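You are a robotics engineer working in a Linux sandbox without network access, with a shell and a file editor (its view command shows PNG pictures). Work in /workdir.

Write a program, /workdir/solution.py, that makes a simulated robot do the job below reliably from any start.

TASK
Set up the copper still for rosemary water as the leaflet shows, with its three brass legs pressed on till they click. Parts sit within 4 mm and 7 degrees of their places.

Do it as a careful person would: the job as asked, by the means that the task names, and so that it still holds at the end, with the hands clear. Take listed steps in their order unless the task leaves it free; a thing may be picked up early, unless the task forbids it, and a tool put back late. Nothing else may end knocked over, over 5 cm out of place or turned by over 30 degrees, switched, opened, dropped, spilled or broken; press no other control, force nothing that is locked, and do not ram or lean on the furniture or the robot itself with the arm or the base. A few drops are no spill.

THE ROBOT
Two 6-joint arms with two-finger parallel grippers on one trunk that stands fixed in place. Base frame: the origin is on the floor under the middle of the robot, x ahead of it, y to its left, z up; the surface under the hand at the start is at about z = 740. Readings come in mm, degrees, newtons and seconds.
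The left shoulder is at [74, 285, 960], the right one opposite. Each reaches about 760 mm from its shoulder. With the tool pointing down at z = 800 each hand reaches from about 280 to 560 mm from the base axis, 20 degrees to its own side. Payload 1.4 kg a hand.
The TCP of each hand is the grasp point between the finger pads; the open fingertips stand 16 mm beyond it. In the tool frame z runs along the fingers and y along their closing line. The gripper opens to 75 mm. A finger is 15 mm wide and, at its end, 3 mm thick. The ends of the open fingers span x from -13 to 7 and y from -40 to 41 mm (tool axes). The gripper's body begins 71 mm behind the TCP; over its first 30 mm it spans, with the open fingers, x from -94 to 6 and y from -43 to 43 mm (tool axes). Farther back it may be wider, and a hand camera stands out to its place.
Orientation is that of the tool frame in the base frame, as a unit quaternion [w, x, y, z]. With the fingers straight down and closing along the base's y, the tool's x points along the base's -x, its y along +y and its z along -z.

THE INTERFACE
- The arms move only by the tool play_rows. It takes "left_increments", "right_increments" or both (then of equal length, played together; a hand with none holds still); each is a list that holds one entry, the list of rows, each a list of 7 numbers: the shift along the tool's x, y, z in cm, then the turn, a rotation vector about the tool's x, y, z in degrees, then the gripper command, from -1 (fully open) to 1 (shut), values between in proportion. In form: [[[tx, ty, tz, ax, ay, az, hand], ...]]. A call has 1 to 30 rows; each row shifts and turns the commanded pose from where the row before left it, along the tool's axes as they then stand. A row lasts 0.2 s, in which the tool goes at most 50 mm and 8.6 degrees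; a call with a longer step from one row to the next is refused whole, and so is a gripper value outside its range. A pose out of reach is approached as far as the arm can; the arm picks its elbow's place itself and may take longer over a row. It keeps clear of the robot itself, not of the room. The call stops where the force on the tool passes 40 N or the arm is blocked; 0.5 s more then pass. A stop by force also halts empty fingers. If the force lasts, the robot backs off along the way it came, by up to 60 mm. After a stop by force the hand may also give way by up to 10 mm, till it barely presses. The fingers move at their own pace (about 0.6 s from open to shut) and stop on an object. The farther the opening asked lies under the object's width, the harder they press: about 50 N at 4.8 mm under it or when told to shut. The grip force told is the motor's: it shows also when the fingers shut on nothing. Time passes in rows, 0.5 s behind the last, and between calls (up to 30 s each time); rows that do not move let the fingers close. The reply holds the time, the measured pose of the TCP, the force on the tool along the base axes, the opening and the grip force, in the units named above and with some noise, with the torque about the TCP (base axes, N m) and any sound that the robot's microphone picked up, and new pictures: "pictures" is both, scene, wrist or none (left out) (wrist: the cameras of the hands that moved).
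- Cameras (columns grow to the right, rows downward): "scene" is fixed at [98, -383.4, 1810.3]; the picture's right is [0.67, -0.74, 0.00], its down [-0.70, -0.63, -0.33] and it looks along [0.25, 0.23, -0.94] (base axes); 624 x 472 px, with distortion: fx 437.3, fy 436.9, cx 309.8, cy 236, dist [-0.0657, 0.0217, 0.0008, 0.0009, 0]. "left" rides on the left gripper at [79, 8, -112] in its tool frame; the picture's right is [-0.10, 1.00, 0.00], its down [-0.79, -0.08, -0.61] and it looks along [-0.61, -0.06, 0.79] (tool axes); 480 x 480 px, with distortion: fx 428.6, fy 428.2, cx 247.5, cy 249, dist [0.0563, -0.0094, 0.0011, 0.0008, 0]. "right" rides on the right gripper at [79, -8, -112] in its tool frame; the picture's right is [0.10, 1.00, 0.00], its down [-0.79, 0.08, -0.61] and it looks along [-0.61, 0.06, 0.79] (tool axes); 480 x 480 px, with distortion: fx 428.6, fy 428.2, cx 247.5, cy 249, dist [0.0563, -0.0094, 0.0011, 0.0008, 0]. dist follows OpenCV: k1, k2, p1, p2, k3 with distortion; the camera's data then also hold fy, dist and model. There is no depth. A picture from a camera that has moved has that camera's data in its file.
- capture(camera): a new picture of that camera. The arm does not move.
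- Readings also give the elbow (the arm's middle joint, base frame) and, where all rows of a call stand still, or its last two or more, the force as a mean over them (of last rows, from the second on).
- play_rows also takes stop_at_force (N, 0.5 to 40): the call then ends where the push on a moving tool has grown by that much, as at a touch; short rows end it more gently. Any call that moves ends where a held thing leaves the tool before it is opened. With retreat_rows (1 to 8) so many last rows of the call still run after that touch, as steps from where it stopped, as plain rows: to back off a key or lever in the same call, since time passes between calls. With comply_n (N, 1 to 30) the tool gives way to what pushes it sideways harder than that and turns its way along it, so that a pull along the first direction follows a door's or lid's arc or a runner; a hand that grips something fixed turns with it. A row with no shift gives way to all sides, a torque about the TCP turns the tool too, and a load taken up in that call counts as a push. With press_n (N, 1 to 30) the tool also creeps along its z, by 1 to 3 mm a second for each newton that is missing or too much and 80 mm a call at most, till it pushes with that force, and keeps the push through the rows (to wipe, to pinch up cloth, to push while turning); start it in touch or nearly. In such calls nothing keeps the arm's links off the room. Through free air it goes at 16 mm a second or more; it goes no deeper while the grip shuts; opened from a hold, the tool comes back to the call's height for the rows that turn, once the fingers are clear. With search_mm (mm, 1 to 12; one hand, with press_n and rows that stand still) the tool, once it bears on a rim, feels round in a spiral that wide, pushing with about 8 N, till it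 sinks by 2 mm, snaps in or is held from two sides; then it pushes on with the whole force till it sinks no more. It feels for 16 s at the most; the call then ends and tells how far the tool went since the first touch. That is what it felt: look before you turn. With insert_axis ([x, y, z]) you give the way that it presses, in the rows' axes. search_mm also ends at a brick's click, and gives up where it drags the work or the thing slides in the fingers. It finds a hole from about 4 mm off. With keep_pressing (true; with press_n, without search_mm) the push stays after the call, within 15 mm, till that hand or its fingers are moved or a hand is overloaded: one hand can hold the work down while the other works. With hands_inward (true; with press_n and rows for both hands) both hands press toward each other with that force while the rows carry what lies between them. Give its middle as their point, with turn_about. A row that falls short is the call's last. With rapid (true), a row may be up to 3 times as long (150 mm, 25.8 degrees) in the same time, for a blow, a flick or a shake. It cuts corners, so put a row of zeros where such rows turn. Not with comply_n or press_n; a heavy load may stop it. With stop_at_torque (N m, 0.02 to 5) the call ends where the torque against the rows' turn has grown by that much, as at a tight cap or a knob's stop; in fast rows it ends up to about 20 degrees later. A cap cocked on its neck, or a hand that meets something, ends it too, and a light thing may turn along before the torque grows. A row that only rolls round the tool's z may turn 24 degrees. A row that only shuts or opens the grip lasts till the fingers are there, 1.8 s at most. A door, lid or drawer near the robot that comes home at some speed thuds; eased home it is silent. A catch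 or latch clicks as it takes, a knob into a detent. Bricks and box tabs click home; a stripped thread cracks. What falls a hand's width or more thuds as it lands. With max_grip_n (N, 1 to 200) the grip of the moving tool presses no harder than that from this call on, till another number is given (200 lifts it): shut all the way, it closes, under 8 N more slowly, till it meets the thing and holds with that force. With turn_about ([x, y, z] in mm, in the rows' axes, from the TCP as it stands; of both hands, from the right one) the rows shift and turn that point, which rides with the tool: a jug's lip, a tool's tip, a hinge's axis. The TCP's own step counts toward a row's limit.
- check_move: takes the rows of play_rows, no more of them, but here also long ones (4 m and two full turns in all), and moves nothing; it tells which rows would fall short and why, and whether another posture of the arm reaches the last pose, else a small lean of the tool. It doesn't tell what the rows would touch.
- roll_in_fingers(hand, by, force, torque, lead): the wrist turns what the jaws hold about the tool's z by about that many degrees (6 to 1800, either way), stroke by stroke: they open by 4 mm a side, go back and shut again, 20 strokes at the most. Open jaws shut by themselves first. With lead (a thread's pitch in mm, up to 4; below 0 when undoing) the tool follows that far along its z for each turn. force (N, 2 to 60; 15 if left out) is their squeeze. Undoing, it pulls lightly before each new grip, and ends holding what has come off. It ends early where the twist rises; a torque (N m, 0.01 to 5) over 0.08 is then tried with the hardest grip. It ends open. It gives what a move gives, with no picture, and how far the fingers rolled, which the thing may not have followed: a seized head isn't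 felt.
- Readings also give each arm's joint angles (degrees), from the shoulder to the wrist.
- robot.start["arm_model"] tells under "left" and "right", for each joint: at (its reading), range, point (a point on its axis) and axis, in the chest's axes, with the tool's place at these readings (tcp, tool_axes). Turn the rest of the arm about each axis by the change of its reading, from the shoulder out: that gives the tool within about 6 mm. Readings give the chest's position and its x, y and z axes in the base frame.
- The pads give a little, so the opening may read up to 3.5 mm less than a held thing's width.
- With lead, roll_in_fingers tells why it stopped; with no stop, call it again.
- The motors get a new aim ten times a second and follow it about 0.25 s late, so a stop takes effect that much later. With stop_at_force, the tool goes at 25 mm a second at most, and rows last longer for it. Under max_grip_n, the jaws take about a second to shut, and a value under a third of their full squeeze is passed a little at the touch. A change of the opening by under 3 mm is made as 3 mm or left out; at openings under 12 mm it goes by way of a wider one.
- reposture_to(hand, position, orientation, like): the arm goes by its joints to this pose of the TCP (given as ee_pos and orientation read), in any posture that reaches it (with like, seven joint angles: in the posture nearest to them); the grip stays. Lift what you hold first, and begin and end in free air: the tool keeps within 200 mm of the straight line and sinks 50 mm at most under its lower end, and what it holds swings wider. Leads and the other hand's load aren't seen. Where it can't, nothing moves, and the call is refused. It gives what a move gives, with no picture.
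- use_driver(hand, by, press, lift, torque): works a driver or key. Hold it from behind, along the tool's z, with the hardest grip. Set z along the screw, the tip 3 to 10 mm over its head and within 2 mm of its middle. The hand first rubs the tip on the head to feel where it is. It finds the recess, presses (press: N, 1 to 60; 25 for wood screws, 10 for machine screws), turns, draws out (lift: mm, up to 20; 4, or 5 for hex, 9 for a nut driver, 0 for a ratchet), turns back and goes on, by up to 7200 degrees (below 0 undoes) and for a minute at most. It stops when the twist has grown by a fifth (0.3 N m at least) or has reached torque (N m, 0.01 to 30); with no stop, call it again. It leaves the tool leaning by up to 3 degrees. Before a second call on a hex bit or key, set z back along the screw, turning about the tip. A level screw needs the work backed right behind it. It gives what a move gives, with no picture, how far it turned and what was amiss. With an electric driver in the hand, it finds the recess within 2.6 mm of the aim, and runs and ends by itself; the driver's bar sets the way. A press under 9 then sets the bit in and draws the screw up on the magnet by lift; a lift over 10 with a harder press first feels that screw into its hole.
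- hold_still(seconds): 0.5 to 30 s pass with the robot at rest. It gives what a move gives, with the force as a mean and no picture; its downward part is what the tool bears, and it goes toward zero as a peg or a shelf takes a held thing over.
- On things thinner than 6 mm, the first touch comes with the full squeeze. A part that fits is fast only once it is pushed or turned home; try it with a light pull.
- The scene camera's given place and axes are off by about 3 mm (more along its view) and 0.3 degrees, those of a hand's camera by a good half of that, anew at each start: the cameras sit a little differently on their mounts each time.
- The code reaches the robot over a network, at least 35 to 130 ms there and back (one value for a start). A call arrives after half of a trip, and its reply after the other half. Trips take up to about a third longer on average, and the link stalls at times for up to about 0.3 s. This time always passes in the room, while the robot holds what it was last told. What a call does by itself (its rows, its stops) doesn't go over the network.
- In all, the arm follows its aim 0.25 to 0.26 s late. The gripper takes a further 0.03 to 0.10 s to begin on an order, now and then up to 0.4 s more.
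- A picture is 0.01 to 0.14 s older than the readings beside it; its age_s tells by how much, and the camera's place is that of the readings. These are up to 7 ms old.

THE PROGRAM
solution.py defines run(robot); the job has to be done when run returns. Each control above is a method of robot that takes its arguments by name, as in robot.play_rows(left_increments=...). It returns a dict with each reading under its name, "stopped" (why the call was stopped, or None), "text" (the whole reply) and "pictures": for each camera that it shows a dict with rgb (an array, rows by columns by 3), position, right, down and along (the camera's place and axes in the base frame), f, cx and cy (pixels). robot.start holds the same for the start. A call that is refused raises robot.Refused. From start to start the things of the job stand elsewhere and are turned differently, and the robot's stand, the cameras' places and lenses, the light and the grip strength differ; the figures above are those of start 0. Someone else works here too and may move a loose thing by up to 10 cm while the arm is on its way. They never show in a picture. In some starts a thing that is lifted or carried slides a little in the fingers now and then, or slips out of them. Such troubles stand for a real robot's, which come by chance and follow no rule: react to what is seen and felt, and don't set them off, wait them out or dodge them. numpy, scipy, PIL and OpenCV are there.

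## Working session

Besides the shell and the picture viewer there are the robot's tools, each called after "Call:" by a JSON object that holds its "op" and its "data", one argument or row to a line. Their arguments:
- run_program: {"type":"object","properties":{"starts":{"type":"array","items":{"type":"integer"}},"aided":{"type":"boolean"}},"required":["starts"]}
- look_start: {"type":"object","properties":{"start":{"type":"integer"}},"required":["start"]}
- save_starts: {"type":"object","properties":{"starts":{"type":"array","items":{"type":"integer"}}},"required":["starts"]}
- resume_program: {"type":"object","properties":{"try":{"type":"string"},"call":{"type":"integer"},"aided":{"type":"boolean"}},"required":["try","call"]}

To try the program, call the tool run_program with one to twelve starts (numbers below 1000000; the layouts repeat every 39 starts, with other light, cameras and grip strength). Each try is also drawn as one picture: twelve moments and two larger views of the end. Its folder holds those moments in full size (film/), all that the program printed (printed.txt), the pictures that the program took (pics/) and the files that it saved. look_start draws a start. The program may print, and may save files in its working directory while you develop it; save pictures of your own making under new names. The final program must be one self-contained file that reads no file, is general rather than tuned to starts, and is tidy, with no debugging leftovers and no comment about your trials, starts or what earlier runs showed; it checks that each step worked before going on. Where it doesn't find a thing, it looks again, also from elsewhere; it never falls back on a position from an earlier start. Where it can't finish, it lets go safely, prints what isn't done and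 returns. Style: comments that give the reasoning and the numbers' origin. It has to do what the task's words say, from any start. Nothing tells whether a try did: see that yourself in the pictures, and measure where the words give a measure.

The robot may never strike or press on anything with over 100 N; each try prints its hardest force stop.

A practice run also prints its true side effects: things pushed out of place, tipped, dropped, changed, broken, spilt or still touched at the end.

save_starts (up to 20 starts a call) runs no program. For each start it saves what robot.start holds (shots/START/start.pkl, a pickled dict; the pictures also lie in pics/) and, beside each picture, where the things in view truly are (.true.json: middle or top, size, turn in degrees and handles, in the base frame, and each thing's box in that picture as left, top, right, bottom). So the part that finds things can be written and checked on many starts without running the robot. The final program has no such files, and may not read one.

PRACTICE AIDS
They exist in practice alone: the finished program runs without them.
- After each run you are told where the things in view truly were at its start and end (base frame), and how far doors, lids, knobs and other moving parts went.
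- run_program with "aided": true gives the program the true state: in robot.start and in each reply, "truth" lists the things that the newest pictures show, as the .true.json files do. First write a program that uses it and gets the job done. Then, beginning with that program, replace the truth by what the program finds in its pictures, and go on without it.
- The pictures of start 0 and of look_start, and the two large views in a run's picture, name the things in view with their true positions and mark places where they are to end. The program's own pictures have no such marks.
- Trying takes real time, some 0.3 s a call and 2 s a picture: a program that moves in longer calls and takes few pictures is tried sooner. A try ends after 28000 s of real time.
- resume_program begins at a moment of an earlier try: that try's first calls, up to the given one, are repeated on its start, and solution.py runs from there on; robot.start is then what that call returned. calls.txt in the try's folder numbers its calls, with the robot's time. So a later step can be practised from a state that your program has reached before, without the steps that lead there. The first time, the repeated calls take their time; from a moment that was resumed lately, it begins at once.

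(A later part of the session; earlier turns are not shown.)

View /workdir/v/o.png

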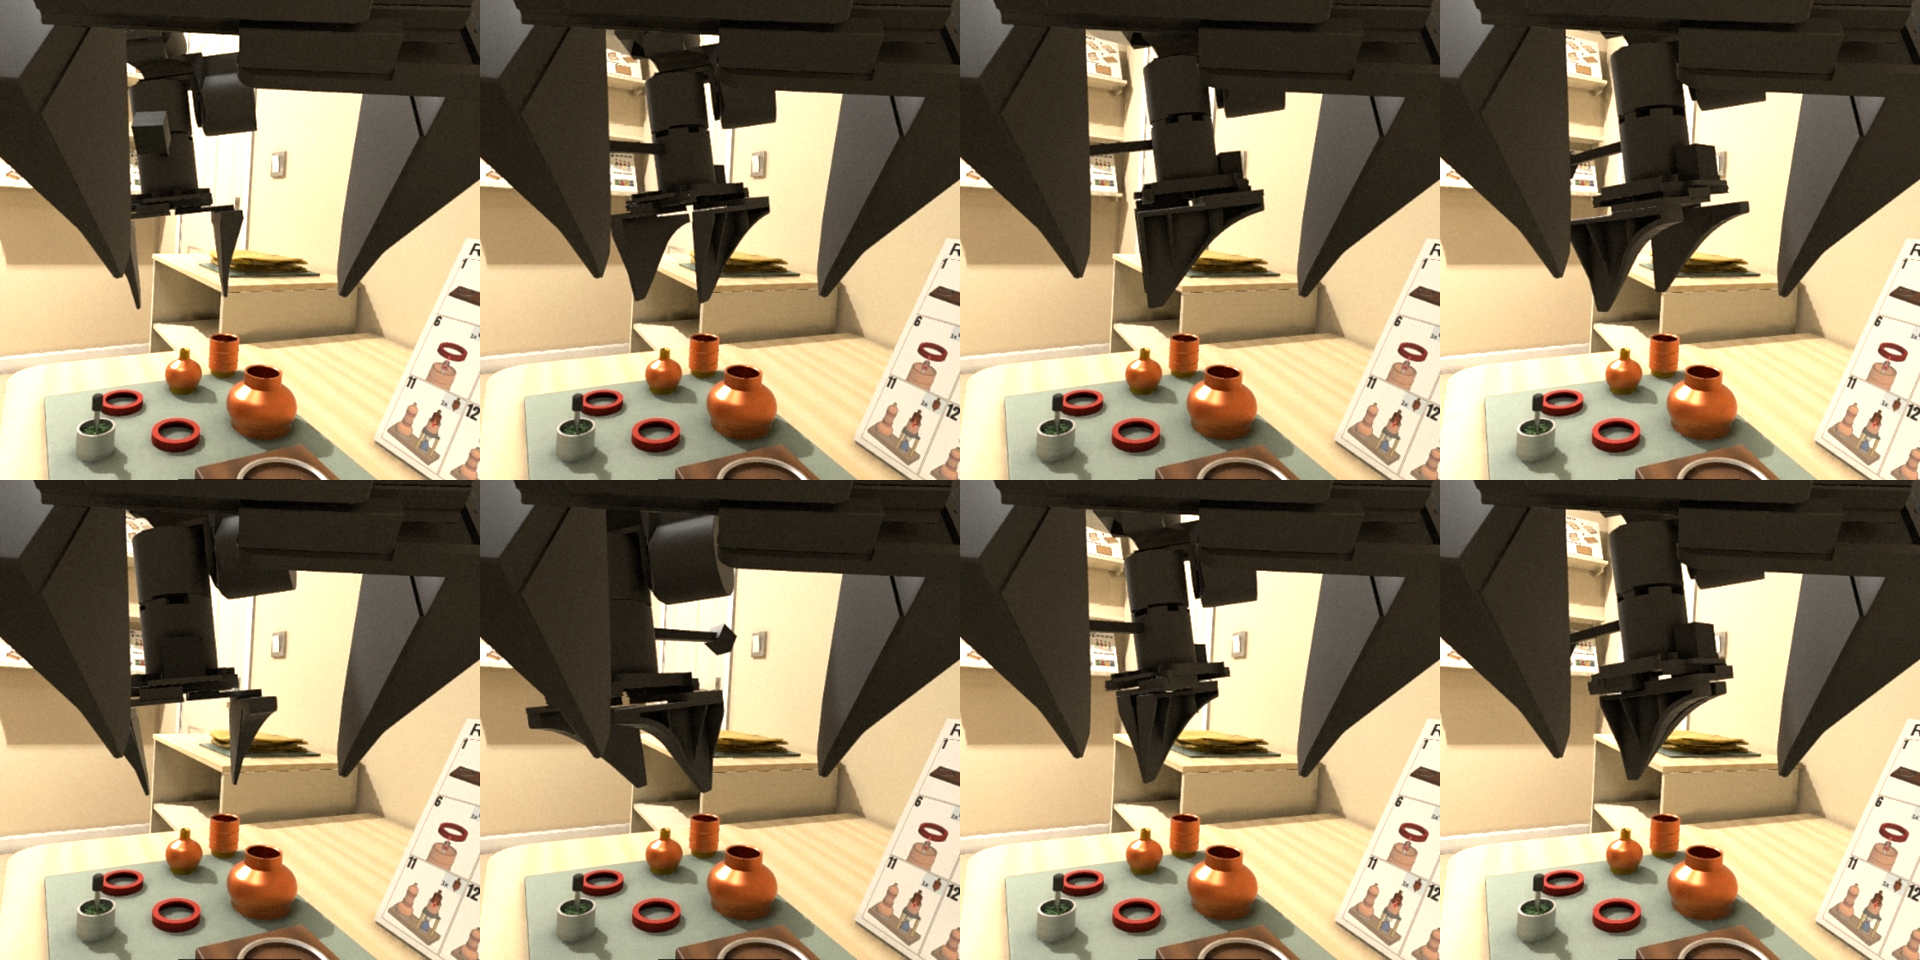

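```bash
cd /workdir && ls -la . src exp runs v | head -150 && wc -l src/*.py exp/*.py
```

```text
.:
total 52
drwxr-xr-x  9 agent agent 4096 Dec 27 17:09 .
drwxr-xr-x 22 root  root  4096 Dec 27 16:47 ..
drwxr-xr-x  2 agent agent 4096 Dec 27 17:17 exp
-rw-r--r--  1 agent agent  774 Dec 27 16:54 geo.py
drwxr-xr-x  2 agent agent 4096 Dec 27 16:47 pics
drwxr-xr-x  8 agent agent 4096 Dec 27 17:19 runs
drwxr-xr-x 41 agent agent 4096 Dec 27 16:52 shots
-rw-r--r--  1 agent agent 9074 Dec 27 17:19 solution.py
drwxr-xr-x  2 agent agent 4096 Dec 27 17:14 src
drwxr-xr-x  3 agent agent 4096 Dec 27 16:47 start0
drwxr-xr-x  2 agent agent 4096 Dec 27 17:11 v

exp:
total 60
drwxr-xr-x 2 agent agent 4096 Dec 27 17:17 .
drwxr-xr-x 9 agent agent 4096 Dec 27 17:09 ..
-rw-r--r-- 1 agent agent  740 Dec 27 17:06 base.py
-rw-r--r-- 1 agent agent  713 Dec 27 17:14 c1.py
-rw-r--r-- 1 agent agent  711 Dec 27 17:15 c2.py
-rw-r--r-- 1 agent agent  825 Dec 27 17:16 c3.py
-rw-r--r-- 1 agent agent  501 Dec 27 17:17 c4.py
-rw-r--r-- 1 agent agent 2138 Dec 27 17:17 c5.py
-rw-r--r-- 1 agent agent  224 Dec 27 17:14 crop.py
-rw-r--r-- 1 agent agent 1982 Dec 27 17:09 drive.py
-rw-r--r-- 1 agent agent  739 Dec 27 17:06 kin_check.py
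-rw-r--r-- 1 agent agent 3171 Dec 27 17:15 lib.py
-rw-r--r-- 1 agent agent  899 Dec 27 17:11 ov0.py
-rw-r--r-- 1 agent agent 1917 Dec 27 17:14 t_fit.py
-rw-r--r-- 1 agent agent  955 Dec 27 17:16 t_models.py

runs:
total 32
drwxr-xr-x 8 agent agent 4096 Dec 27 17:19 .
drwxr-xr-x 9 agent agent 4096 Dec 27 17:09 ..
drwxr-xr-x 4 agent agent 4096 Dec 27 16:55 003_start0
drwxr-xr-x 4 agent agent 4096 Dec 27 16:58 004_start15
drwxr-xr-x 4 agent agent 4096 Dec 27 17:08 005_start15
drwxr-xr-x 4 agent agent 4096 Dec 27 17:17 006_start15
drwxr-xr-x 4 agent agent 4096 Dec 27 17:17 006_start22
drwxr-xr-x 4 agent agent 4096 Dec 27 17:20 007_start15

src:
total 36
drwxr-xr-x 2 agent agent 4096 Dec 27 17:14 .
drwxr-xr-x 9 agent agent 4096 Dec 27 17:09 ..
-rw-r--r-- 1 agent agent 5032 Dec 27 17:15 a_kin.py
-rw-r--r-- 1 agent agent 7849 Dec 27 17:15 b_shape.py
-rw-r--r-- 1 agent agent 8771 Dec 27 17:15 d_pic.py

v:
total 35188
drwxr-xr-x 2 agent agent    4096 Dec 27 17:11 .
drwxr-xr-x 9 agent agent    4096 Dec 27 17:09 ..
-rw-r--r-- 1 agent agent 3781634 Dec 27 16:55 l.png
-rw-r--r-- 1 agent agent 4070178 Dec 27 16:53 m0.png
-rw-r--r-- 1 agent agent 4052079 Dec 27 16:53 m1.png
-rw-r--r-- 1 agent agent 4109261 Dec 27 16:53 m2.png
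-rw-r--r-- 1 agent agent 3612311 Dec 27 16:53 m3.png
-rw-r--r-- 1 agent agent 2746383 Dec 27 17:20 o.png
-rw-r--r-- 1 agent agent 3803373 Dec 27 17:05 p0.png
-rw-r--r-- 1 agent agent 3709938 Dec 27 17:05 p1.png
-rw-r--r-- 1 agent agent 3632134 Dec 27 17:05 p2.png
-rw-r--r-- 1 agent agent 2488627 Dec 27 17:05 p3.png
  132 src/a_kin.py
  134 src/b_shape.py
  163 src/d_pic.py
   14 exp/base.py
   13 exp/c1.py
   10 exp/c2.py
   14 exp/c3.py
    8 exp/c4.py
   34 exp/c5.py
    4 exp/crop.py
   34 exp/drive.py
   15 exp/kin_check.py
   52 exp/lib.py
   16 exp/ov0.py
   42 exp/t_fit.py
    8 exp/t_models.py
  693 total
```

```bash
cd /workdir && cat src/a_kin.py src/b_shape.py
```

```text
import numpy as np
import cv2
from scipy.spatial import cKDTree
from scipy.spatial.transform import Rotation

# ----------------------------------------------------------------------------------------------
# Poses are 4x4 matrices (mm), angles are degrees.
# ----------------------------------------------------------------------------------------------
X, Y, Z = np.eye(3)
RAD = np.pi / 180
DOWN = np.diag([-1.0, 1, -1])       # the tool with its fingers down, closing along the base's y


def rot(vector):
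    return Rotation.from_rotvec(vector, degrees=True).as_matrix()


def rotvec(matrix):
    return Rotation.from_matrix(matrix).as_rotvec(degrees=True)


def pose(R=np.eye(3), p=(0, 0, 0)):
    R, p = np.asarray(R, float), np.asarray(p, float)
    T = np.zeros(np.broadcast_shapes(R.shape[:-2], p.shape[:-1]) + (4, 4))
    T[..., :3, :3], T[..., :3, 3], T[..., 3, 3] = R, p, 1
    return T


def inv(T):
    R = np.swapaxes(T[..., :3, :3], -1, -2)
    return pose(R, -(R @ T[..., :3, 3:])[..., 0])


def apply(T, points):
    return np.asarray(points, float) @ np.swapaxes(T[..., :3, :3], -1, -2) + (
        T[:3, 3] if T.ndim == 2 else T[..., None, :3, 3])


def shifted(T, by):
    return pose(T[..., :3, :3], T[..., :3, 3] + by)


def nudged(T, step):
    """T shifted by step[:3] and turned about its own origin by step[3:], in the outer axes."""
    return pose(rot(step[3:]) @ T[:3, :3], T[:3, 3] + step[:3])


def gap(A, B):
    """The step that takes A to B."""
    return np.r_[B[:3, 3] - A[:3, 3], rotvec(B[:3, :3] @ A[:3, :3].T)]


def norm(v):
    return np.linalg.norm(v, axis=-1)


def unit(v):
    return v / np.maximum(norm(v), 1e-9)[..., None]


def angle(a, b):
    return np.degrees(np.arccos(np.clip(np.sum(unit(a) * unit(b), -1), -1, 1)))


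def swing(a, b):
    """The shortest turn that takes direction a to direction b."""
    axis = np.cross(a, b)
    if norm(axis) < 1e-9:
        axis = np.cross(a, X if abs(unit(a)[0]) < 0.9 else Y)
    return rot(unit(axis) * angle(a, b))


def skew(v):
    return np.array([[0, -v[2], v[1]], [v[2], 0, -v[0]], [-v[1], v[0], 0]])


# ----------------------------------------------------------------------------------------------
# The arm. These figures are robot.start["arm_model"] turned to the readings HOME. The two arms
# are alike but for the sense of joints 1, 5 and 6; the code counts as the right arm does.
# ----------------------------------------------------------------------------------------------
HOME = np.array([0.0, 0, 90, 90, 90, 0])
POINTS = np.array([[0.0, 0, 0], [20, 0, 0], [20, 0, 264], [265, 0, 324], [265, 0, 250], [265, 0, 250]])
AXES = np.array([Z, Y, Y, Y, -X, -Z])
TCP_HOME = pose(DOWN, [221, 0, 83.7])
SHOULDER = {"left": np.array([60.0, 300, 960]), "right": np.array([60.0, -300, 960])}
LOW = np.array([-140.0, -88, 2, -88, 2, -118])
HIGH = np.array([140.0, 118, 175, 88, 178, 118])


def forward(side, q):
    """The tool's pose at joint angles q, and each joint's point and axis."""
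    q = np.asarray(q, float)
    T = pose(np.broadcast_to(np.eye(3), q.shape[:-1] + (3, 3)), SHOULDER[side])
    points, axes = [], []
    for j in range(6):
        points.append(T[..., :3, :3] @ POINTS[j] + T[..., :3, 3])
        axes.append(T[..., :3, :3] @ AXES[j])
        a, K = (q[..., j, None, None] - HOME[j]) * RAD, skew(AXES[j])
        R = np.eye(3) + np.sin(a) * K + (1 - np.cos(a)) * (K @ K)
        T = T @ pose(R, POINTS[j] - R @ POINTS[j])
    return T @ TCP_HOME, np.stack(points, -2), np.stack(axes, -2)


def inverse(side, T):
    """Joint angles (elbow up) for tool poses T; nan where out of reach.

    Joints 2 to 4 are parallel and the axes of 5 and 6 meet, so that point lies in the upright
    plane through the shoulder, which gives joint 1; the rest is a triangle in that plane."""
    R = T[..., :3, :3]
    wrist = T[..., :3, 3] + R @ (DOWN @ (POINTS[5] - TCP_HOME[:3, 3])) - SHOULDER[side]
    q1 = np.arctan2(wrist[..., 1], wrist[..., 0])
    out = np.stack([np.cos(q1), np.sin(q1), 0 * q1], -1)
    across = np.cross(Z, out)
    lateral = np.einsum("...i,...ij->...j", across, R)
    q5 = np.arccos(np.clip(lateral[..., 2], -1, 1))
    q6 = np.arctan2(lateral[..., 0], lateral[..., 1])
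    pitch = np.arctan2(-np.sum(R[..., 2] * out, -1), -R[..., 2, 2])
    drop, upper = POINTS[3, 2] - POINTS[4, 2], POINTS[2, 2]
    fore = POINTS[3] - POINTS[2]
    r = np.sum(wrist * out, -1) + drop * np.sin(pitch) - POINTS[1, 0]
    z = wrist[..., 2] + drop * np.cos(pitch)
    cosine = (r * r + z * z - upper ** 2 - fore @ fore) / (2 * upper * norm(fore))
    bend = np.arccos(np.where(abs(cosine) <= 1, cosine, np.nan))
    q2 = np.arctan2(r, z) - np.arctan2(norm(fore) * np.sin(bend), upper + norm(fore) * np.cos(bend))
    q3 = bend + np.arctan2(fore[2], fore[0])
    q = np.degrees(np.stack([q1, q2, q3, pitch + np.pi - q2 - q3, q5, q6], -1))
    return (q + 180) % 360 - 180


def slack(q):
    """Degrees left to the nearest joint's end."""
    return np.nan_to_num(np.minimum(q - LOW, HIGH - q).min(-1), nan=-99)


# ----------------------------------------------------------------------------------------------
# Shapes: turned pieces and boxes, which can be hit by rays and give the edges seen from a point.
# ----------------------------------------------------------------------------------------------
(MAT, TABLE, WOOD, COPPER, BRASS, RED, BLUE, STEEL, BLACK, WHITE, HERB, OTHER) = range(12)


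class Lathe:
    """A profile of (radius, height[, material]) corners turned about the z axis of `at`.

    It runs outward along the foot, up the outside and inward over the top. A material holds
    from its corner on. A plain piece shows no edge but its silhouette."""

    def __init__(self, *corners, at=np.eye(4), plain=False):
        self.at, self.plain = at, plain
        self.rz = np.array([c[:2] for c in corners], float)
        materials = [corners[0][2]]
        for corner in corners[1:-1]:
            materials.append(corner[2] if len(corner) > 2 else materials[-1])
        self.material = np.array(materials)


class Box:
    """A box whose edges are rounded by `radius`."""

    def __init__(self, low, high, material, radius=0.0):
        self.low, self.high = np.array(low, float), np.array(high, float)
        self.material, self.radius = material, radius


class Shape:
    SPACING = 1.5       # mm between edge samples: about 4 px at the fingers

    def __init__(self, *pieces):
        self.boxes = [p for p in pieces if isinstance(p, Box)]
        self.lathes = [p for p in pieces if isinstance(p, Lathe)]
        strips = [(p.at[:3, 3], p.at[:3, 2], p.rz[i], p.rz[i + 1], p.material[i])
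                  for p in self.lathes for i in range(len(p.material))]
        self.origin, self.axis, self.start, self.end, self.material = map(np.array, zip(*strips))
        along = unit(self.end - self.start)
        self.normal = np.c_[along[:, 1], -along[:, 0]]
        self._sample_edges()
        self.centre = (self.points.min(0) + self.points.max(0)) / 2
        self.radius = norm(self.points - self.centre).max() + 1

    def _sample_edges(self):
        """Points on all corners' circles and box edges, with the faces that meet there."""
        rows = []
        for piece in self.lathes:
            along = unit(np.diff(piece.rz, axis=0))
            normals = np.c_[along[:, 1], -along[:, 0]]
            closed = np.allclose(piece.rz[0], piece.rz[-1])
            for i, (r, z) in enumerate(piece.rz[:-1] if closed else piece.rz):
                if r < 0.5:
                    continue
                a, b = (i - 1, i) if closed else (max(i - 1, 0), min(i, len(normals) - 1))
                sharp = not piece.plain and (
                    a == b or normals[a] @ normals[b] < 0.85 or piece.material[a] != piece.material[b])
                turn = np.linspace(0, 2 * np.pi, max(16, int(2 * np.pi * r / self.SPACING)), endpoint=False)
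                out = np.c_[np.cos(turn), np.sin(turn), 0 * turn] @ piece.at[:3, :3].T
                up = piece.at[:3, 2]
                rows.append((piece.at[:3, 3] + r * out + z * up, np.cross(up, out),
                             normals[a, 0] * out + normals[a, 1] * up, normals[b, 0] * out + normals[b, 1] * up,
                             np.full(len(out), sharp), np.zeros(len(out))))
        for box in self.boxes:
            for k, (i, j) in enumerate(((1, 2), (2, 0), (0, 1))):
                low, high = box.low + box.radius, box.high - box.radius
                steps = np.linspace(low[k], high[k], 2 + int((box.high - box.low)[k] / 3 / self.SPACING + 0.25))[1:-1]
                for si, sj in ((-1, -1), (-1, 1), (1, -1), (1, 1)):
                    points = np.zeros((len(steps), 3))
                    points[:, k] = steps
                    points[:, i] = high[i] if si > 0 else low[i]
                    points[:, j] = high[j] if sj > 0 else low[j]
                    ones = np.ones((len(steps), 1))
                    rows.append((points, ones * np.eye(3)[k], ones * si * np.eye(3)[i], ones * sj * np.eye(3)[j],
                                 np.full(len(steps), False), np.full(len(steps), box.radius)))
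        self.points, self.tangents, self.face_a, self.face_b, self.sharp, self.rounding = map(
            np.concatenate, zip(*rows))
        counts = (norm(self.end - self.start) / self.SPACING).round().astype(int) * (self.normal[:, 0] > 0.05)
        self.limb_strip = np.repeat(np.arange(len(counts)), counts)
        self.limb_share = np.concatenate([(np.arange(n) + 0.5) / max(n, 1) for n in counts])

    def edges(self, eye):
        """Points, tangents and whether each is an edge as seen from `eye` (nothing hidden yet)."""
        sight = eye - self.points
        front_a, front_b = np.sum(self.face_a * sight, 1) > 0, np.sum(self.face_b * sight, 1) > 0
        rim = unit(np.cross(self.tangents, sight))
        rim *= (self.rounding * np.sign(np.sum(rim * (self.face_a + self.face_b), 1)))[:, None]
        points, tangents = [self.points + rim], [self.tangents]
        active = [(front_a != front_b) | self.sharp & front_a]
        # A cone's silhouette is the pair of its lines along which the normal is square to the sight.
        i = self.limb_strip
        axis, (nr, nz), run = self.axis[i], self.normal[i].T, (self.end - self.start)[i]
        r, z = (self.start[i] + self.limb_share[:, None] * run).T
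        height = np.sum((eye - self.origin[i]) * axis, 1)
        toward = eye - self.origin[i] - height[:, None] * axis
        cosine = (r - nz * (height - z) / nr) / np.maximum(norm(toward), 1e-6)
        sine = np.sqrt(np.clip(1 - cosine ** 2, 0, 1))
        for sign in (-1, 1):
            out = cosine[:, None] * unit(toward) + sign * sine[:, None] * np.cross(axis, unit(toward))
            points.append(self.origin[i] + r[:, None] * out + z[:, None] * axis)
            tangents.append(unit(run[:, :1] * out + run[:, 1:] * axis))
            active.append(sine > 0)
        return np.concatenate(points), np.concatenate(tangents), np.concatenate(active)

    def hit(self, eye, rays):
        """Distance to, and material of, the first surface along each unit ray from `eye`."""
        distance, material = np.full(len(rays), np.inf), np.full(len(rays), OTHER)
        offset = self.centre - eye
        near = np.flatnonzero(offset @ offset - np.maximum(rays @ offset, 0) ** 2 < self.radius ** 2)
        if not len(near):
            return distance, material
        rays = rays[near]
        with np.errstate(all="ignore"):
            # On a strip nr * r = k - nz * z; squared, this is a quadratic along the ray.
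            (nr, nz), e = self.normal.T, eye - self.origin
            ez, dz = np.sum(e * self.axis, 1), rays @ self.axis.T
            dd, ed, ee = 1 - dz * dz, rays @ e.T - ez * dz, np.sum(e * e, 1) - ez * ez
            k = np.sum(self.normal * self.start, 1) - nz * ez
            a, b, c = nr * nr * dd - (nz * dz) ** 2, nr * nr * ed + k * nz * dz, nr * nr * ee - k * k
            t = (-b - np.sign(nr) * np.sqrt(np.where(nr == 0, 0, b * b - a * c))) / a
            r, z = np.sqrt(ee + t * (2 * ed + t * dd)) - self.start[:, 0], ez + t * dz - self.start[:, 1]
            on = z * nr - r * nz
            t = np.where((t > 0) & (on >= 0) & (on <= norm(self.end - self.start)) & (abs(r * nr + z * nz) < 0.02),
                         t, np.inf)
            best, kind = t.min(1), self.material[t.argmin(1)]
            for box in self.boxes:
                t0, t1 = (box.low + box.radius / 4 - eye) / rays, (box.high - box.radius / 4 - eye) / rays
                enter, leave = np.minimum(t0, t1).max(1), np.maximum(t0, t1).min(1)
                first = (enter < leave) & (enter > 0) & (enter < best)
                best, kind = np.where(first, enter, best), np.where(first, box.material, kind)
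        distance[near], material[near] = best, kind
        return distance, material
```

```bash
cd /workdir && cat src/d_pic.py exp/t_fit.py exp/t_models.py exp/lib.py exp/drive.py
```

```text
# ----------------------------------------------------------------------------------------------
# Pictures
# ----------------------------------------------------------------------------------------------
# Mean and spread of (log brightness, log red/green, log green/blue) of each material, taken
# relative to the grey gripper in the same picture, which removes exposure and colour cast.
COLOURS = np.array([
    [0.95, -0.14, -0.03, 0.40, 0.04, 0.05],     # mat
    [1.35, 0.05, 0.15, 0.35, 0.04, 0.06],       # table
    [0.50, 0.26, 0.22, 0.40, 0.07, 0.09],       # wood
    [0.60, 0.65, 0.70, 0.70, 0.25, 0.30],       # copper
    [0.50, 0.14, 1.20, 0.60, 0.10, 0.40],       # brass
    [0.60, 0.95, 0.00, 0.50, 0.20, 0.12],       # red
    [0.30, -0.50, -0.85, 0.50, 0.20, 0.25],     # blue
    [0.90, 0.00, 0.00, 0.60, 0.06, 0.08],       # steel
    [-0.40, 0.00, 0.00, 0.40, 0.06, 0.07],      # black
    [1.50, -0.03, -0.04, 0.35, 0.04, 0.05],     # white
    [0.30, -0.35, 0.35, 0.60, 0.12, 0.20]])     # herb


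def colour_features(rgb):
    r, g, b = np.moveaxis(np.log(rgb + 4), -1, 0)      # the 4 keeps the grain of dark pixels small
    return np.stack([np.log(rgb.mean(-1) + 4), r - g, g - b], -1)


def sample(image, uv):
    flat = np.ascontiguousarray(uv.reshape(len(uv), -1, 2), np.float32)
    out = cv2.remap(image, flat, None, cv2.INTER_LINEAR, borderMode=cv2.BORDER_REPLICATE)
    return out.reshape(uv.shape[:-1] + image.shape[2:])


class Picture:
    def __init__(self, data, free):
        """`free` tells, given the picture, which pixels the gripper leaves clear."""
        self.focal = np.array([data["f"], data.get("fy", data["f"])], float)
        self.middle = np.array([data["cx"], data["cy"]], float) - 0.5
        self.dist = np.array(data.get("dist", np.zeros(5)), float)
        raw = np.asarray(data["rgb"], np.float32)
        self.size = np.array(raw.shape[1::-1])
        self.rgb = cv2.GaussianBlur(raw, (0, 0), 0.8)
        self.free, gripper = free(self)
        self.white = colour_features(np.median(self.rgb[gripper], 0))
        self.colour = (colour_features(cv2.GaussianBlur(raw, (0, 0), 1.0)) - self.white).astype(np.float32)
        self.like = self._likeness()

    def _likeness(self):
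        """For each material an image of how well a pixel's colour fits it, 1 for the best fit."""
        fits = []
        for row in COLOURS.astype(np.float32):
            d = (self.colour - row[:3]) / row[3:]
            fits.append((1 + np.sum(d * d, -1) / 5) ** -4 / np.sqrt(row[3:].prod()))
        fits = np.array(fits)
        return np.concatenate([fits / fits.max(0), np.ones_like(fits[:1])]).astype(np.float32)

    def project(self, points):
        """Pixels of points in the camera's frame (OpenCV's lens model)."""
        x, y = np.moveaxis(points[..., :2] / np.maximum(points[..., 2:], 1), -1, 0)
        k1, k2, p1, p2, k3 = self.dist
        rr = np.minimum(x * x + y * y, 2)
        gain = 1 + rr * (k1 + rr * (k2 + rr * k3))
        return np.stack([x * gain + 2 * p1 * x * y + p2 * (rr + 2 * x * x),
                         y * gain + 2 * p2 * x * y + p1 * (rr + 2 * y * y)], -1) * self.focal + self.middle

    def rays(self, uv):
        flat = (uv - self.middle) / self.focal
        points = np.concatenate([flat, np.ones_like(flat[..., :1])], -1)
        for _ in range(3):
            points[..., :2] += (uv - self.project(points)) / self.focal
        return unit(points)

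    def clear(self, uv):
        inside = np.all((uv > 3) & (uv < self.size - 4), -1)
        u, v = np.moveaxis(np.where(inside[..., None], uv + 0.5, 0).astype(int), -1, 0)
        return inside & self.free[v, u]

    def likeness(self, material, uv):
        """The fit of the colour at uv (n, ..., 2) to each row's material (n)."""
        u, v = np.moveaxis(np.clip(uv + 0.5, 0, self.size - 1).astype(int), -1, 0)
        return self.like[material.reshape((-1,) + (1,) * (u.ndim - 1)), v, u]


def trace(scene, rays):
    """Distance, material and index of the first of the (shape, pose in camera) along each ray."""
    distance, material, index = np.full(len(rays), np.inf), np.full(len(rays), OTHER), np.full(len(rays), -1)
    for k, (shape, T) in enumerate(scene):
        d, m = shape.hit(-T[:3, 3] @ T[:3, :3], rays @ T[:3, :3])
        first = d < distance
        distance[first], material[first], index[first] = d[first], m[first], k
    return distance, material, index


class Outline:
    """The visible edges of a shape at pose T in the camera, with the materials on both sides."""

    def __init__(self, picture, shape, T, others, most=450):
        points, tangents, active = shape.edges(-T[:3, 3] @ T[:3, :3])
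        at = apply(T, points)
        uv = picture.project(at)
        keep = np.flatnonzero(active & (at[:, 2] > 30) & picture.clear(uv))
        # Samples closer than 3 px along an edge would only repeat each other.
        stride = max(1.0, 3 * norm(apply(T, shape.centre)) / picture.focal[0] / shape.SPACING * (not shape.boxes),
                     len(keep) / (2 * most))
        keep = keep[np.arange(0, len(keep) - 0.5, stride).astype(int)]
        at, uv = at[keep], uv[keep]
        along = picture.project(at + 0.2 * tangents[keep] @ T[:3, :3].T) - uv
        normal = unit(along)[:, ::-1] * [1, -1]
        rays = picture.rays(np.concatenate([uv, uv - 1.5 * normal, uv + 1.5 * normal]))
        distance, material, index = (a.reshape(3, -1) for a in trace([(shape, T)] + others, rays))
        pixel = norm(at) / picture.focal[0]
        # Hidden: something else lies well before the point, or the point lies inside the shape.
        seen = (distance[0] > norm(at) - 1.0) | (distance[1:].max(0) > norm(at) + 3 * pixel) & (
            distance[0] > norm(at) - 4) & (index[0] == 0)
        seen &= ~np.any((index[1:] > 0) & (distance[1:] < norm(at) - 4), 0) & np.any(index[1:] == 0, 0)
        seen &= norm(along) > 0.05 / pixel
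        # A faint edge (one material) right beside a plain one (two materials) would snap to that.
        strong = material[1] != material[2]
        if np.any(seen & strong):
            seen &= strong | (cKDTree(uv[seen & strong]).query(uv)[0] > 3.5)
        self.source = keep[seen]
        self.local, self.uv, self.normal = points[self.source], uv[seen], normal[seen]
        self.material, self.own = material[1:, seen], index[1:, seen] == 0
        with np.errstate(invalid="ignore"):
            self.step = np.nan_to_num(np.clip(distance[2, seen] - distance[1, seen], -99, 99))
        # +1 where the nearer surface ends along the normal: blur shifts such edges all alike.
        self.outward = np.sign(self.step) * (abs(self.step) > 8 * pixel[seen])
        self.strong = self.material[0] != self.material[1]

    def __len__(self):
        return len(self.uv)

    def response(self, picture, uv):
        """Contrast across each edge if it lay at uv (n, ..., 2), and the fit of the colours beside it."""
        shape = (-1,) + (1,) * (uv.ndim - 2)
        normal = self.normal.reshape(shape + (2,))
        before, after = sample(picture.rgb, uv - 0.8 * normal), sample(picture.rgb, uv + 0.8 * normal)
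        fit = picture.clear(uv).astype(np.float32)
        for k, sign in enumerate((-1, 1)):
            floor = np.where(self.own[k], 0.12, 0.35).reshape(shape)     # the background is less certain
            fit = fit * (floor + (1 - floor) * np.sqrt(picture.likeness(self.material[k], uv + sign * 2 * normal)))
        return norm(after - before), before.mean(-1) + after.mean(-1), fit

    def strength(self, contrast, level):
        """0 to 1: a step of a twentieth of the brightness counts half."""
        contrast = contrast / (0.05 * level / 2 * 3 ** 0.5 + 2.5)
        return contrast ** 2 / (1 + contrast ** 2)

    def candidates(self, picture, reach):
        """Along each normal, the offsets (px) of the peaks of contrast and their merits."""
        s = np.arange(-reach, reach + 0.1, 0.5)
        contrast, level, fit = self.response(picture, self.uv[:, None] + s[:, None] * self.normal[:, None])
        a, b, c = contrast[:, :-2], contrast[:, 1:-1], contrast[:, 2:]
        offset = s[1:-1] + np.clip(0.25 * (c - a) / np.maximum(2 * b - a - c, 1e-6), -0.25, 0.25)
        merit = ((b > a) & (b >= c)) * (self.strength(contrast, level) * fit)[:, 1:-1]
        order = np.argsort(-merit, 1)[:, :8]
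        return np.take_along_axis(offset, order, 1), np.take_along_axis(merit, order, 1)

    def jacobian(self, picture, T):
        """Pixels along each normal for a step of the pose."""
        at = apply(T, self.local)
        flat = self.normal * picture.focal / at[:, 2:]
        shift = np.c_[flat, -np.sum(flat * at[:, :2], 1) / at[:, 2]]
        return np.c_[shift, np.cross(at - T[:3, 3], shift) * RAD]
class Fit: pass
def fit_pose(picture,shape,T0,S,others,search=True,start=None):
    """T0,S prior"""
    S=S+np.eye(6)*1e-6
    Si=np.linalg.inv(S)
    x=np.zeros(6) if start is None else gap(T0,start)
    T=nudged(T0,x)
    o=Outline(picture,shape,T,others)
    if len(o)<12: return None
    if search:
        at=apply(T,o.local).mean(0)
        e=np.eye(6)*0.01
        loc=apply(inv(T),at)
        G=np.array([(picture.project(apply(nudged(T,k),loc))-picture.project(at))/0.01 for k in e]).T
        C=G@S@G.T+np.eye(2)*0.5
        sd=np.sqrt(np.diag(C))
        if sd.max()>1.5:
            step=max(1.0,np.sqrt(sd.prod())/9)
            gu,gv=np.meshgrid(*[np.arange(-3.5*s,3.5*s,step) for s in sd])
            grid=np.c_[gu.ravel(),gv.ravel()]
            m=np.sum(grid@np.linalg.inv(C)*grid,1);grid,m=grid[m<12],m[m<12]
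            c,l,f=o.response(picture,o.uv[:,None]+grid)
            w=np.where(o.strong,1,0.4)
            sc=w@(o.strength(c,l)*f)/w.sum()*(1-0.01*m)
            d=grid[sc.argmax()]
            x=x+S@G.T@np.linalg.solve(C,d)
    for reach,sigmas in ((10,(5,3.5,2.5)),(6,(2.5,1.8,1.2)),(3,(1.0,0.7,0.7))):
        T=nudged(T0,x);o=Outline(picture,shape,T,others)
        if len(o)<12: return None
        off,merit=o.candidates(picture,reach);J=o.jacobian(picture,T);dx=np.zeros(6)
        for sg in sigmas:
            for _ in range(3):
                e=off-(J@dx)[:,None]
                w=merit*np.exp(-0.5*(e/sg)**2);w/=w.sum(1,keepdims=True)+0.1
                ws=w.sum(1);tg=(w*off).sum(1)/np.maximum(ws,1e-9)
                W=ws*np.where(o.strong,1,0.5)/sg**2/2
                H=J.T@(W[:,None]*J)
                dx=np.linalg.solve(H+Si,J.T@(W*tg)-Si@x)
        x=x+dx
    F=Fit();F.T=nudged(T0,x);F.x=x;F.H=H;F.o=o;F.res=tg-J@dx;F.w=ws*np.where(o.strong,1,0.5);F.J=J;F.T1=T;F.tg=tg
    F.quality=float(np.average(ws,weights=np.where(o.strong,1,0.3)));F.n=len(o)
    return F
def m_plinth(p):
    def ring(x,ro,ri,rc,h): return Lathe((ro,p['top'],WOOD),(ro,h,STEEL),(rc,h),(ri,h-(rc-ri)*p['slope'],WOOD),(ri,p['top']),at=pose(p=(x,0,0)))
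    def pin(a): return Lathe((p['pr'],p['top'],WOOD),(p['pr'],p['ph']-p['pc'],STEEL),(p['pt'],p['ph']),(0,p['ph']),at=pose(p=(p['sx']+p['R']*np.cos(a*RAD),p['R']*np.sin(a*RAD),0)))
    return Shape(Box((-p['L'],-p['W'],0),(p['L'],p['W'],p['top']),WOOD,p['rr']),ring(p['bx'],p['bo'],p['bi'],p['bc'],p['bh']),ring(p['sx'],p['so'],p['si'],p['sc'],p['sh']),pin(0),pin(120),pin(240))
P_plinth=dict(rr=2,L=135,W=65,top=22,bx=-70,bo=46,bi=41,bc=43,bh=28,sx=65,so=22,si=18,sc=19.5,sh=28,slope=1,R=45,pr=4,pt=2.8,ph=32,pc=1.5)
def m_board(p):
    return Shape(Box((-160,-400,0),(160,400,8),MAT,1.5),Lathe((1,0,MAT),(1,1),(0,1)))
P_plinth=dict(rr=2.8,L=135.0,W=64.7,top=19.7,bx=-68.3,bo=45.5,bi=41.1,bc=42.4,bh=26.8,sx=65.8,so=21.5,si=17.9,sc=18.8,sh=26.9,slope=2.3,R=46.0,pr=3.5,pt=2.9,ph=32.0,pc=1.6)
import pickle,sys,json,glob,time
for f in ('src/a_kin.py','src/b_shape.py','src/d_pic.py','exp/t_fit.py','exp/t_models.py'): exec(open('/workdir/'+f).read())
np.set_printoptions(precision=2,suppress=True,linewidth=200)
def campose(c):
    u,_,v=np.linalg.svd(np.array([c['right'],c['down'],c['along']],float).T);return pose(u@v,c['position'])
def reading(r,h): return pose(Rotation.from_quat(r[h+'_orientation'],scalar_first=True).as_matrix(),r[h+'_ee_pos'])
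def crude_free(h):
    def f(pic):
        m=np.zeros((480,480),np.uint8)
        P=[[(0,0),(480,0),(480,170),(350,305),(335,305),(330,230),(335,105),(232,100),(232,40),(138,40),(138,250),(128,288),(112,288),(0,160)]]
        cv2.fillPoly(m,np.array(P),1);m=m[::-1,::-1]
        if h=='left': m=m[:,::-1]
        m=np.ascontiguousarray(m)
        return cv2.dilate(m,np.ones((17,17)))==0,cv2.erode(m,np.ones((31,31)))>0
    return f
def draw(pic,fits,scale=2,gain=1.3):
    im=cv2.resize(np.clip(pic.rgb*gain*np.where(pic.free,1,0.6)[...,None],0,255).astype(np.uint8)[:,:,::-1],None,fx=scale,fy=scale,interpolation=cv2.INTER_CUBIC)
    for F in fits:
        if F is None: continue
        uv=pic.project(apply(F.T,F.o.local))
        for u,w in zip(uv,F.w):
            cv2.circle(im,tuple(int(v) for v in ((u+0.5)*scale-0.5)*16),int(16*0.8),(0,255,0) if w>0.25 else (255,0,255),-1,cv2.LINE_AA,4)
    return im[::-1,::-1]
def shape_ba(model,P,views,fixed=(),iters=4,prior=2.0,verbose=True):
    """views: dicts pic,T0,S,others(list or fn of T),T"""
    P=dict(P);keys=[k for k in P if k not in fixed];P0=dict(P)
    for it in range(iters):
        sh=model(P);pert=[]
        for k in keys:
            for eps in (1e-4,-1e-4):
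                s2=model({**P,k:P[k]+eps})
                if len(s2.points)==len(sh.points) and len(s2.limb_strip)==len(sh.limb_strip): break
            else: s2=None
            pert.append((s2,eps))
        A=np.eye(len(keys))/prior**2;b=np.array([P0[k]-P[k] for k in keys])/prior**2;qs=[];rs=[]
        for v in views:
            F=fit_pose(v['pic'],sh,v['T0'],v['S'],v['others'],search=v.get('T') is None,start=v.get('T'))
            v['F']=F
            if F is None: continue
            v['T']=F.T;qs.append(F.quality)
            if F.quality<0.3: continue
            eye=-F.T1[:3,3]@F.T1[:3,:3];base=sh.edges(eye)[0][F.o.source]
            G=np.array([np.sum(F.J[:,:3]*(((s2.edges(eye)[0][F.o.source]-base)/eps)@F.T1[:3,:3].T),1) if s2 is not None else np.zeros(len(base)) for s2,eps in pert]).T
            W=F.w/0.7**2/2;Si=np.linalg.inv(v['S']+np.eye(6)*1e-6)
            Hp=F.J.T@(W[:,None]*F.J)+Si;Hx=G.T@(W[:,None]*F.J)
            A+=G.T@(W[:,None]*G)-Hx@np.linalg.solve(Hp,Hx.T);b+=G.T@(W*F.res)
            rs.append(np.sqrt(np.average(F.res**2,weights=F.w)))
        d=np.linalg.solve(A,b);sd=np.sqrt(np.diag(np.linalg.inv(A)))
        for k,x in zip(keys,d): P[k]+=float(np.clip(1.4*x,-1.5,1.5))
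        if verbose: print(it,'q',np.round([np.mean(qs),np.min(qs)],2),'rms',np.round(np.mean(rs),2),'maxstep',abs(d).max().round(2))
    print('dict('+','.join(f'{k}={P[k]:.1f}' for k in P)+')'); print('weak:',[k for k,s in zip(keys,sd) if s>0.3])
    return P
import pickle, time
np.set_printoptions(precision=2,suppress=True,linewidth=200)
def reading(r,h): return pose(Rotation.from_quat(r[h+'_orientation'],scalar_first=True).as_matrix(),r[h+'_ee_pos'])
class Drv:
    def __init__(s,robot):
        s.robot=robot;s.r=robot.start;s.cmd={h:reading(s.r,h) for h in ('left','right')};s.g={'left':-1,'right':-1};s.log=[]
    def path(s,h,Ts,pics=None,tag='',**kw):
        rows=[];T=s.cmd[h]
        for U in Ts:
            rows.append([float(v) for v in (*(T[:3,:3].T@(U[:3,3]-T[:3,3])/10),*rotvec(T[:3,:3].T@U[:3,:3]),s.g[h])]);T=U
        s.cmd[h]=T
        for i in range(0,len(rows),30):
            k=dict(kw)
            if pics and i+30>=len(rows): k['pictures']=pics
            s.r=s.robot.play_rows(**{h+'_increments':[rows[i:i+30]]},**k)
            if s.r['stopped']: print('STOP',s.r['stopped']); s.cmd[h]=reading(s.r,h); break
        s.log.append(dict(r=dict(s.r),cmd=s.cmd[h].copy(),h=h,tag=tag))
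    def joint(s,h,T,pics=None,tag='',still=1):
        q0=inverse(h,s.cmd[h]);q1=inverse(h,T)
        n=1
        while True:
            Ts=forward(h,q0+(q1-q0)*np.linspace(0,1,n+1)[:,None])[0]
            if max(max(norm(gap(a,b)[:3])/40,norm(gap(a,b)[3:])/8) for a,b in zip(Ts,Ts[1:]))<1: break
            n+=1
        s.path(h,list(Ts[1:])+[Ts[-1]]*still,pics,tag)
    def line(s,h,T,step=20,pics=None,tag='',still=1,**kw):
        A=s.cmd[h];d=gap(A,T);n=int(max(1,np.ceil(max(norm(d[:3])/step,norm(d[3:])/8))))
        s.path(h,[nudged(A,d*k/n) for k in range(1,n+1)]+[T]*still,pics,tag,**kw)
    def grip(s,h,g,pics=None,**kw):
        s.g[h]=g;s.path(h,[s.cmd[h]]*2,pics,'grip',**kw)
    def save(s): pickle.dump(s.log,open('log.pkl','wb'))
def tool(p,yaw,pitch,roll=0,spin=0): return pose(rot([0,0,yaw])@rot([0,-pitch,0])@rot([roll,0,0])@DOWN@rot([0,0,spin]),p)
def azim(h,p): return np.degrees(np.arctan2(*(np.array(p)[:2]-SHOULDER[h][:2])[::-1]))
def park(h): return pose(DOWN,[270,330 if h=='left' else -330,1000])
```

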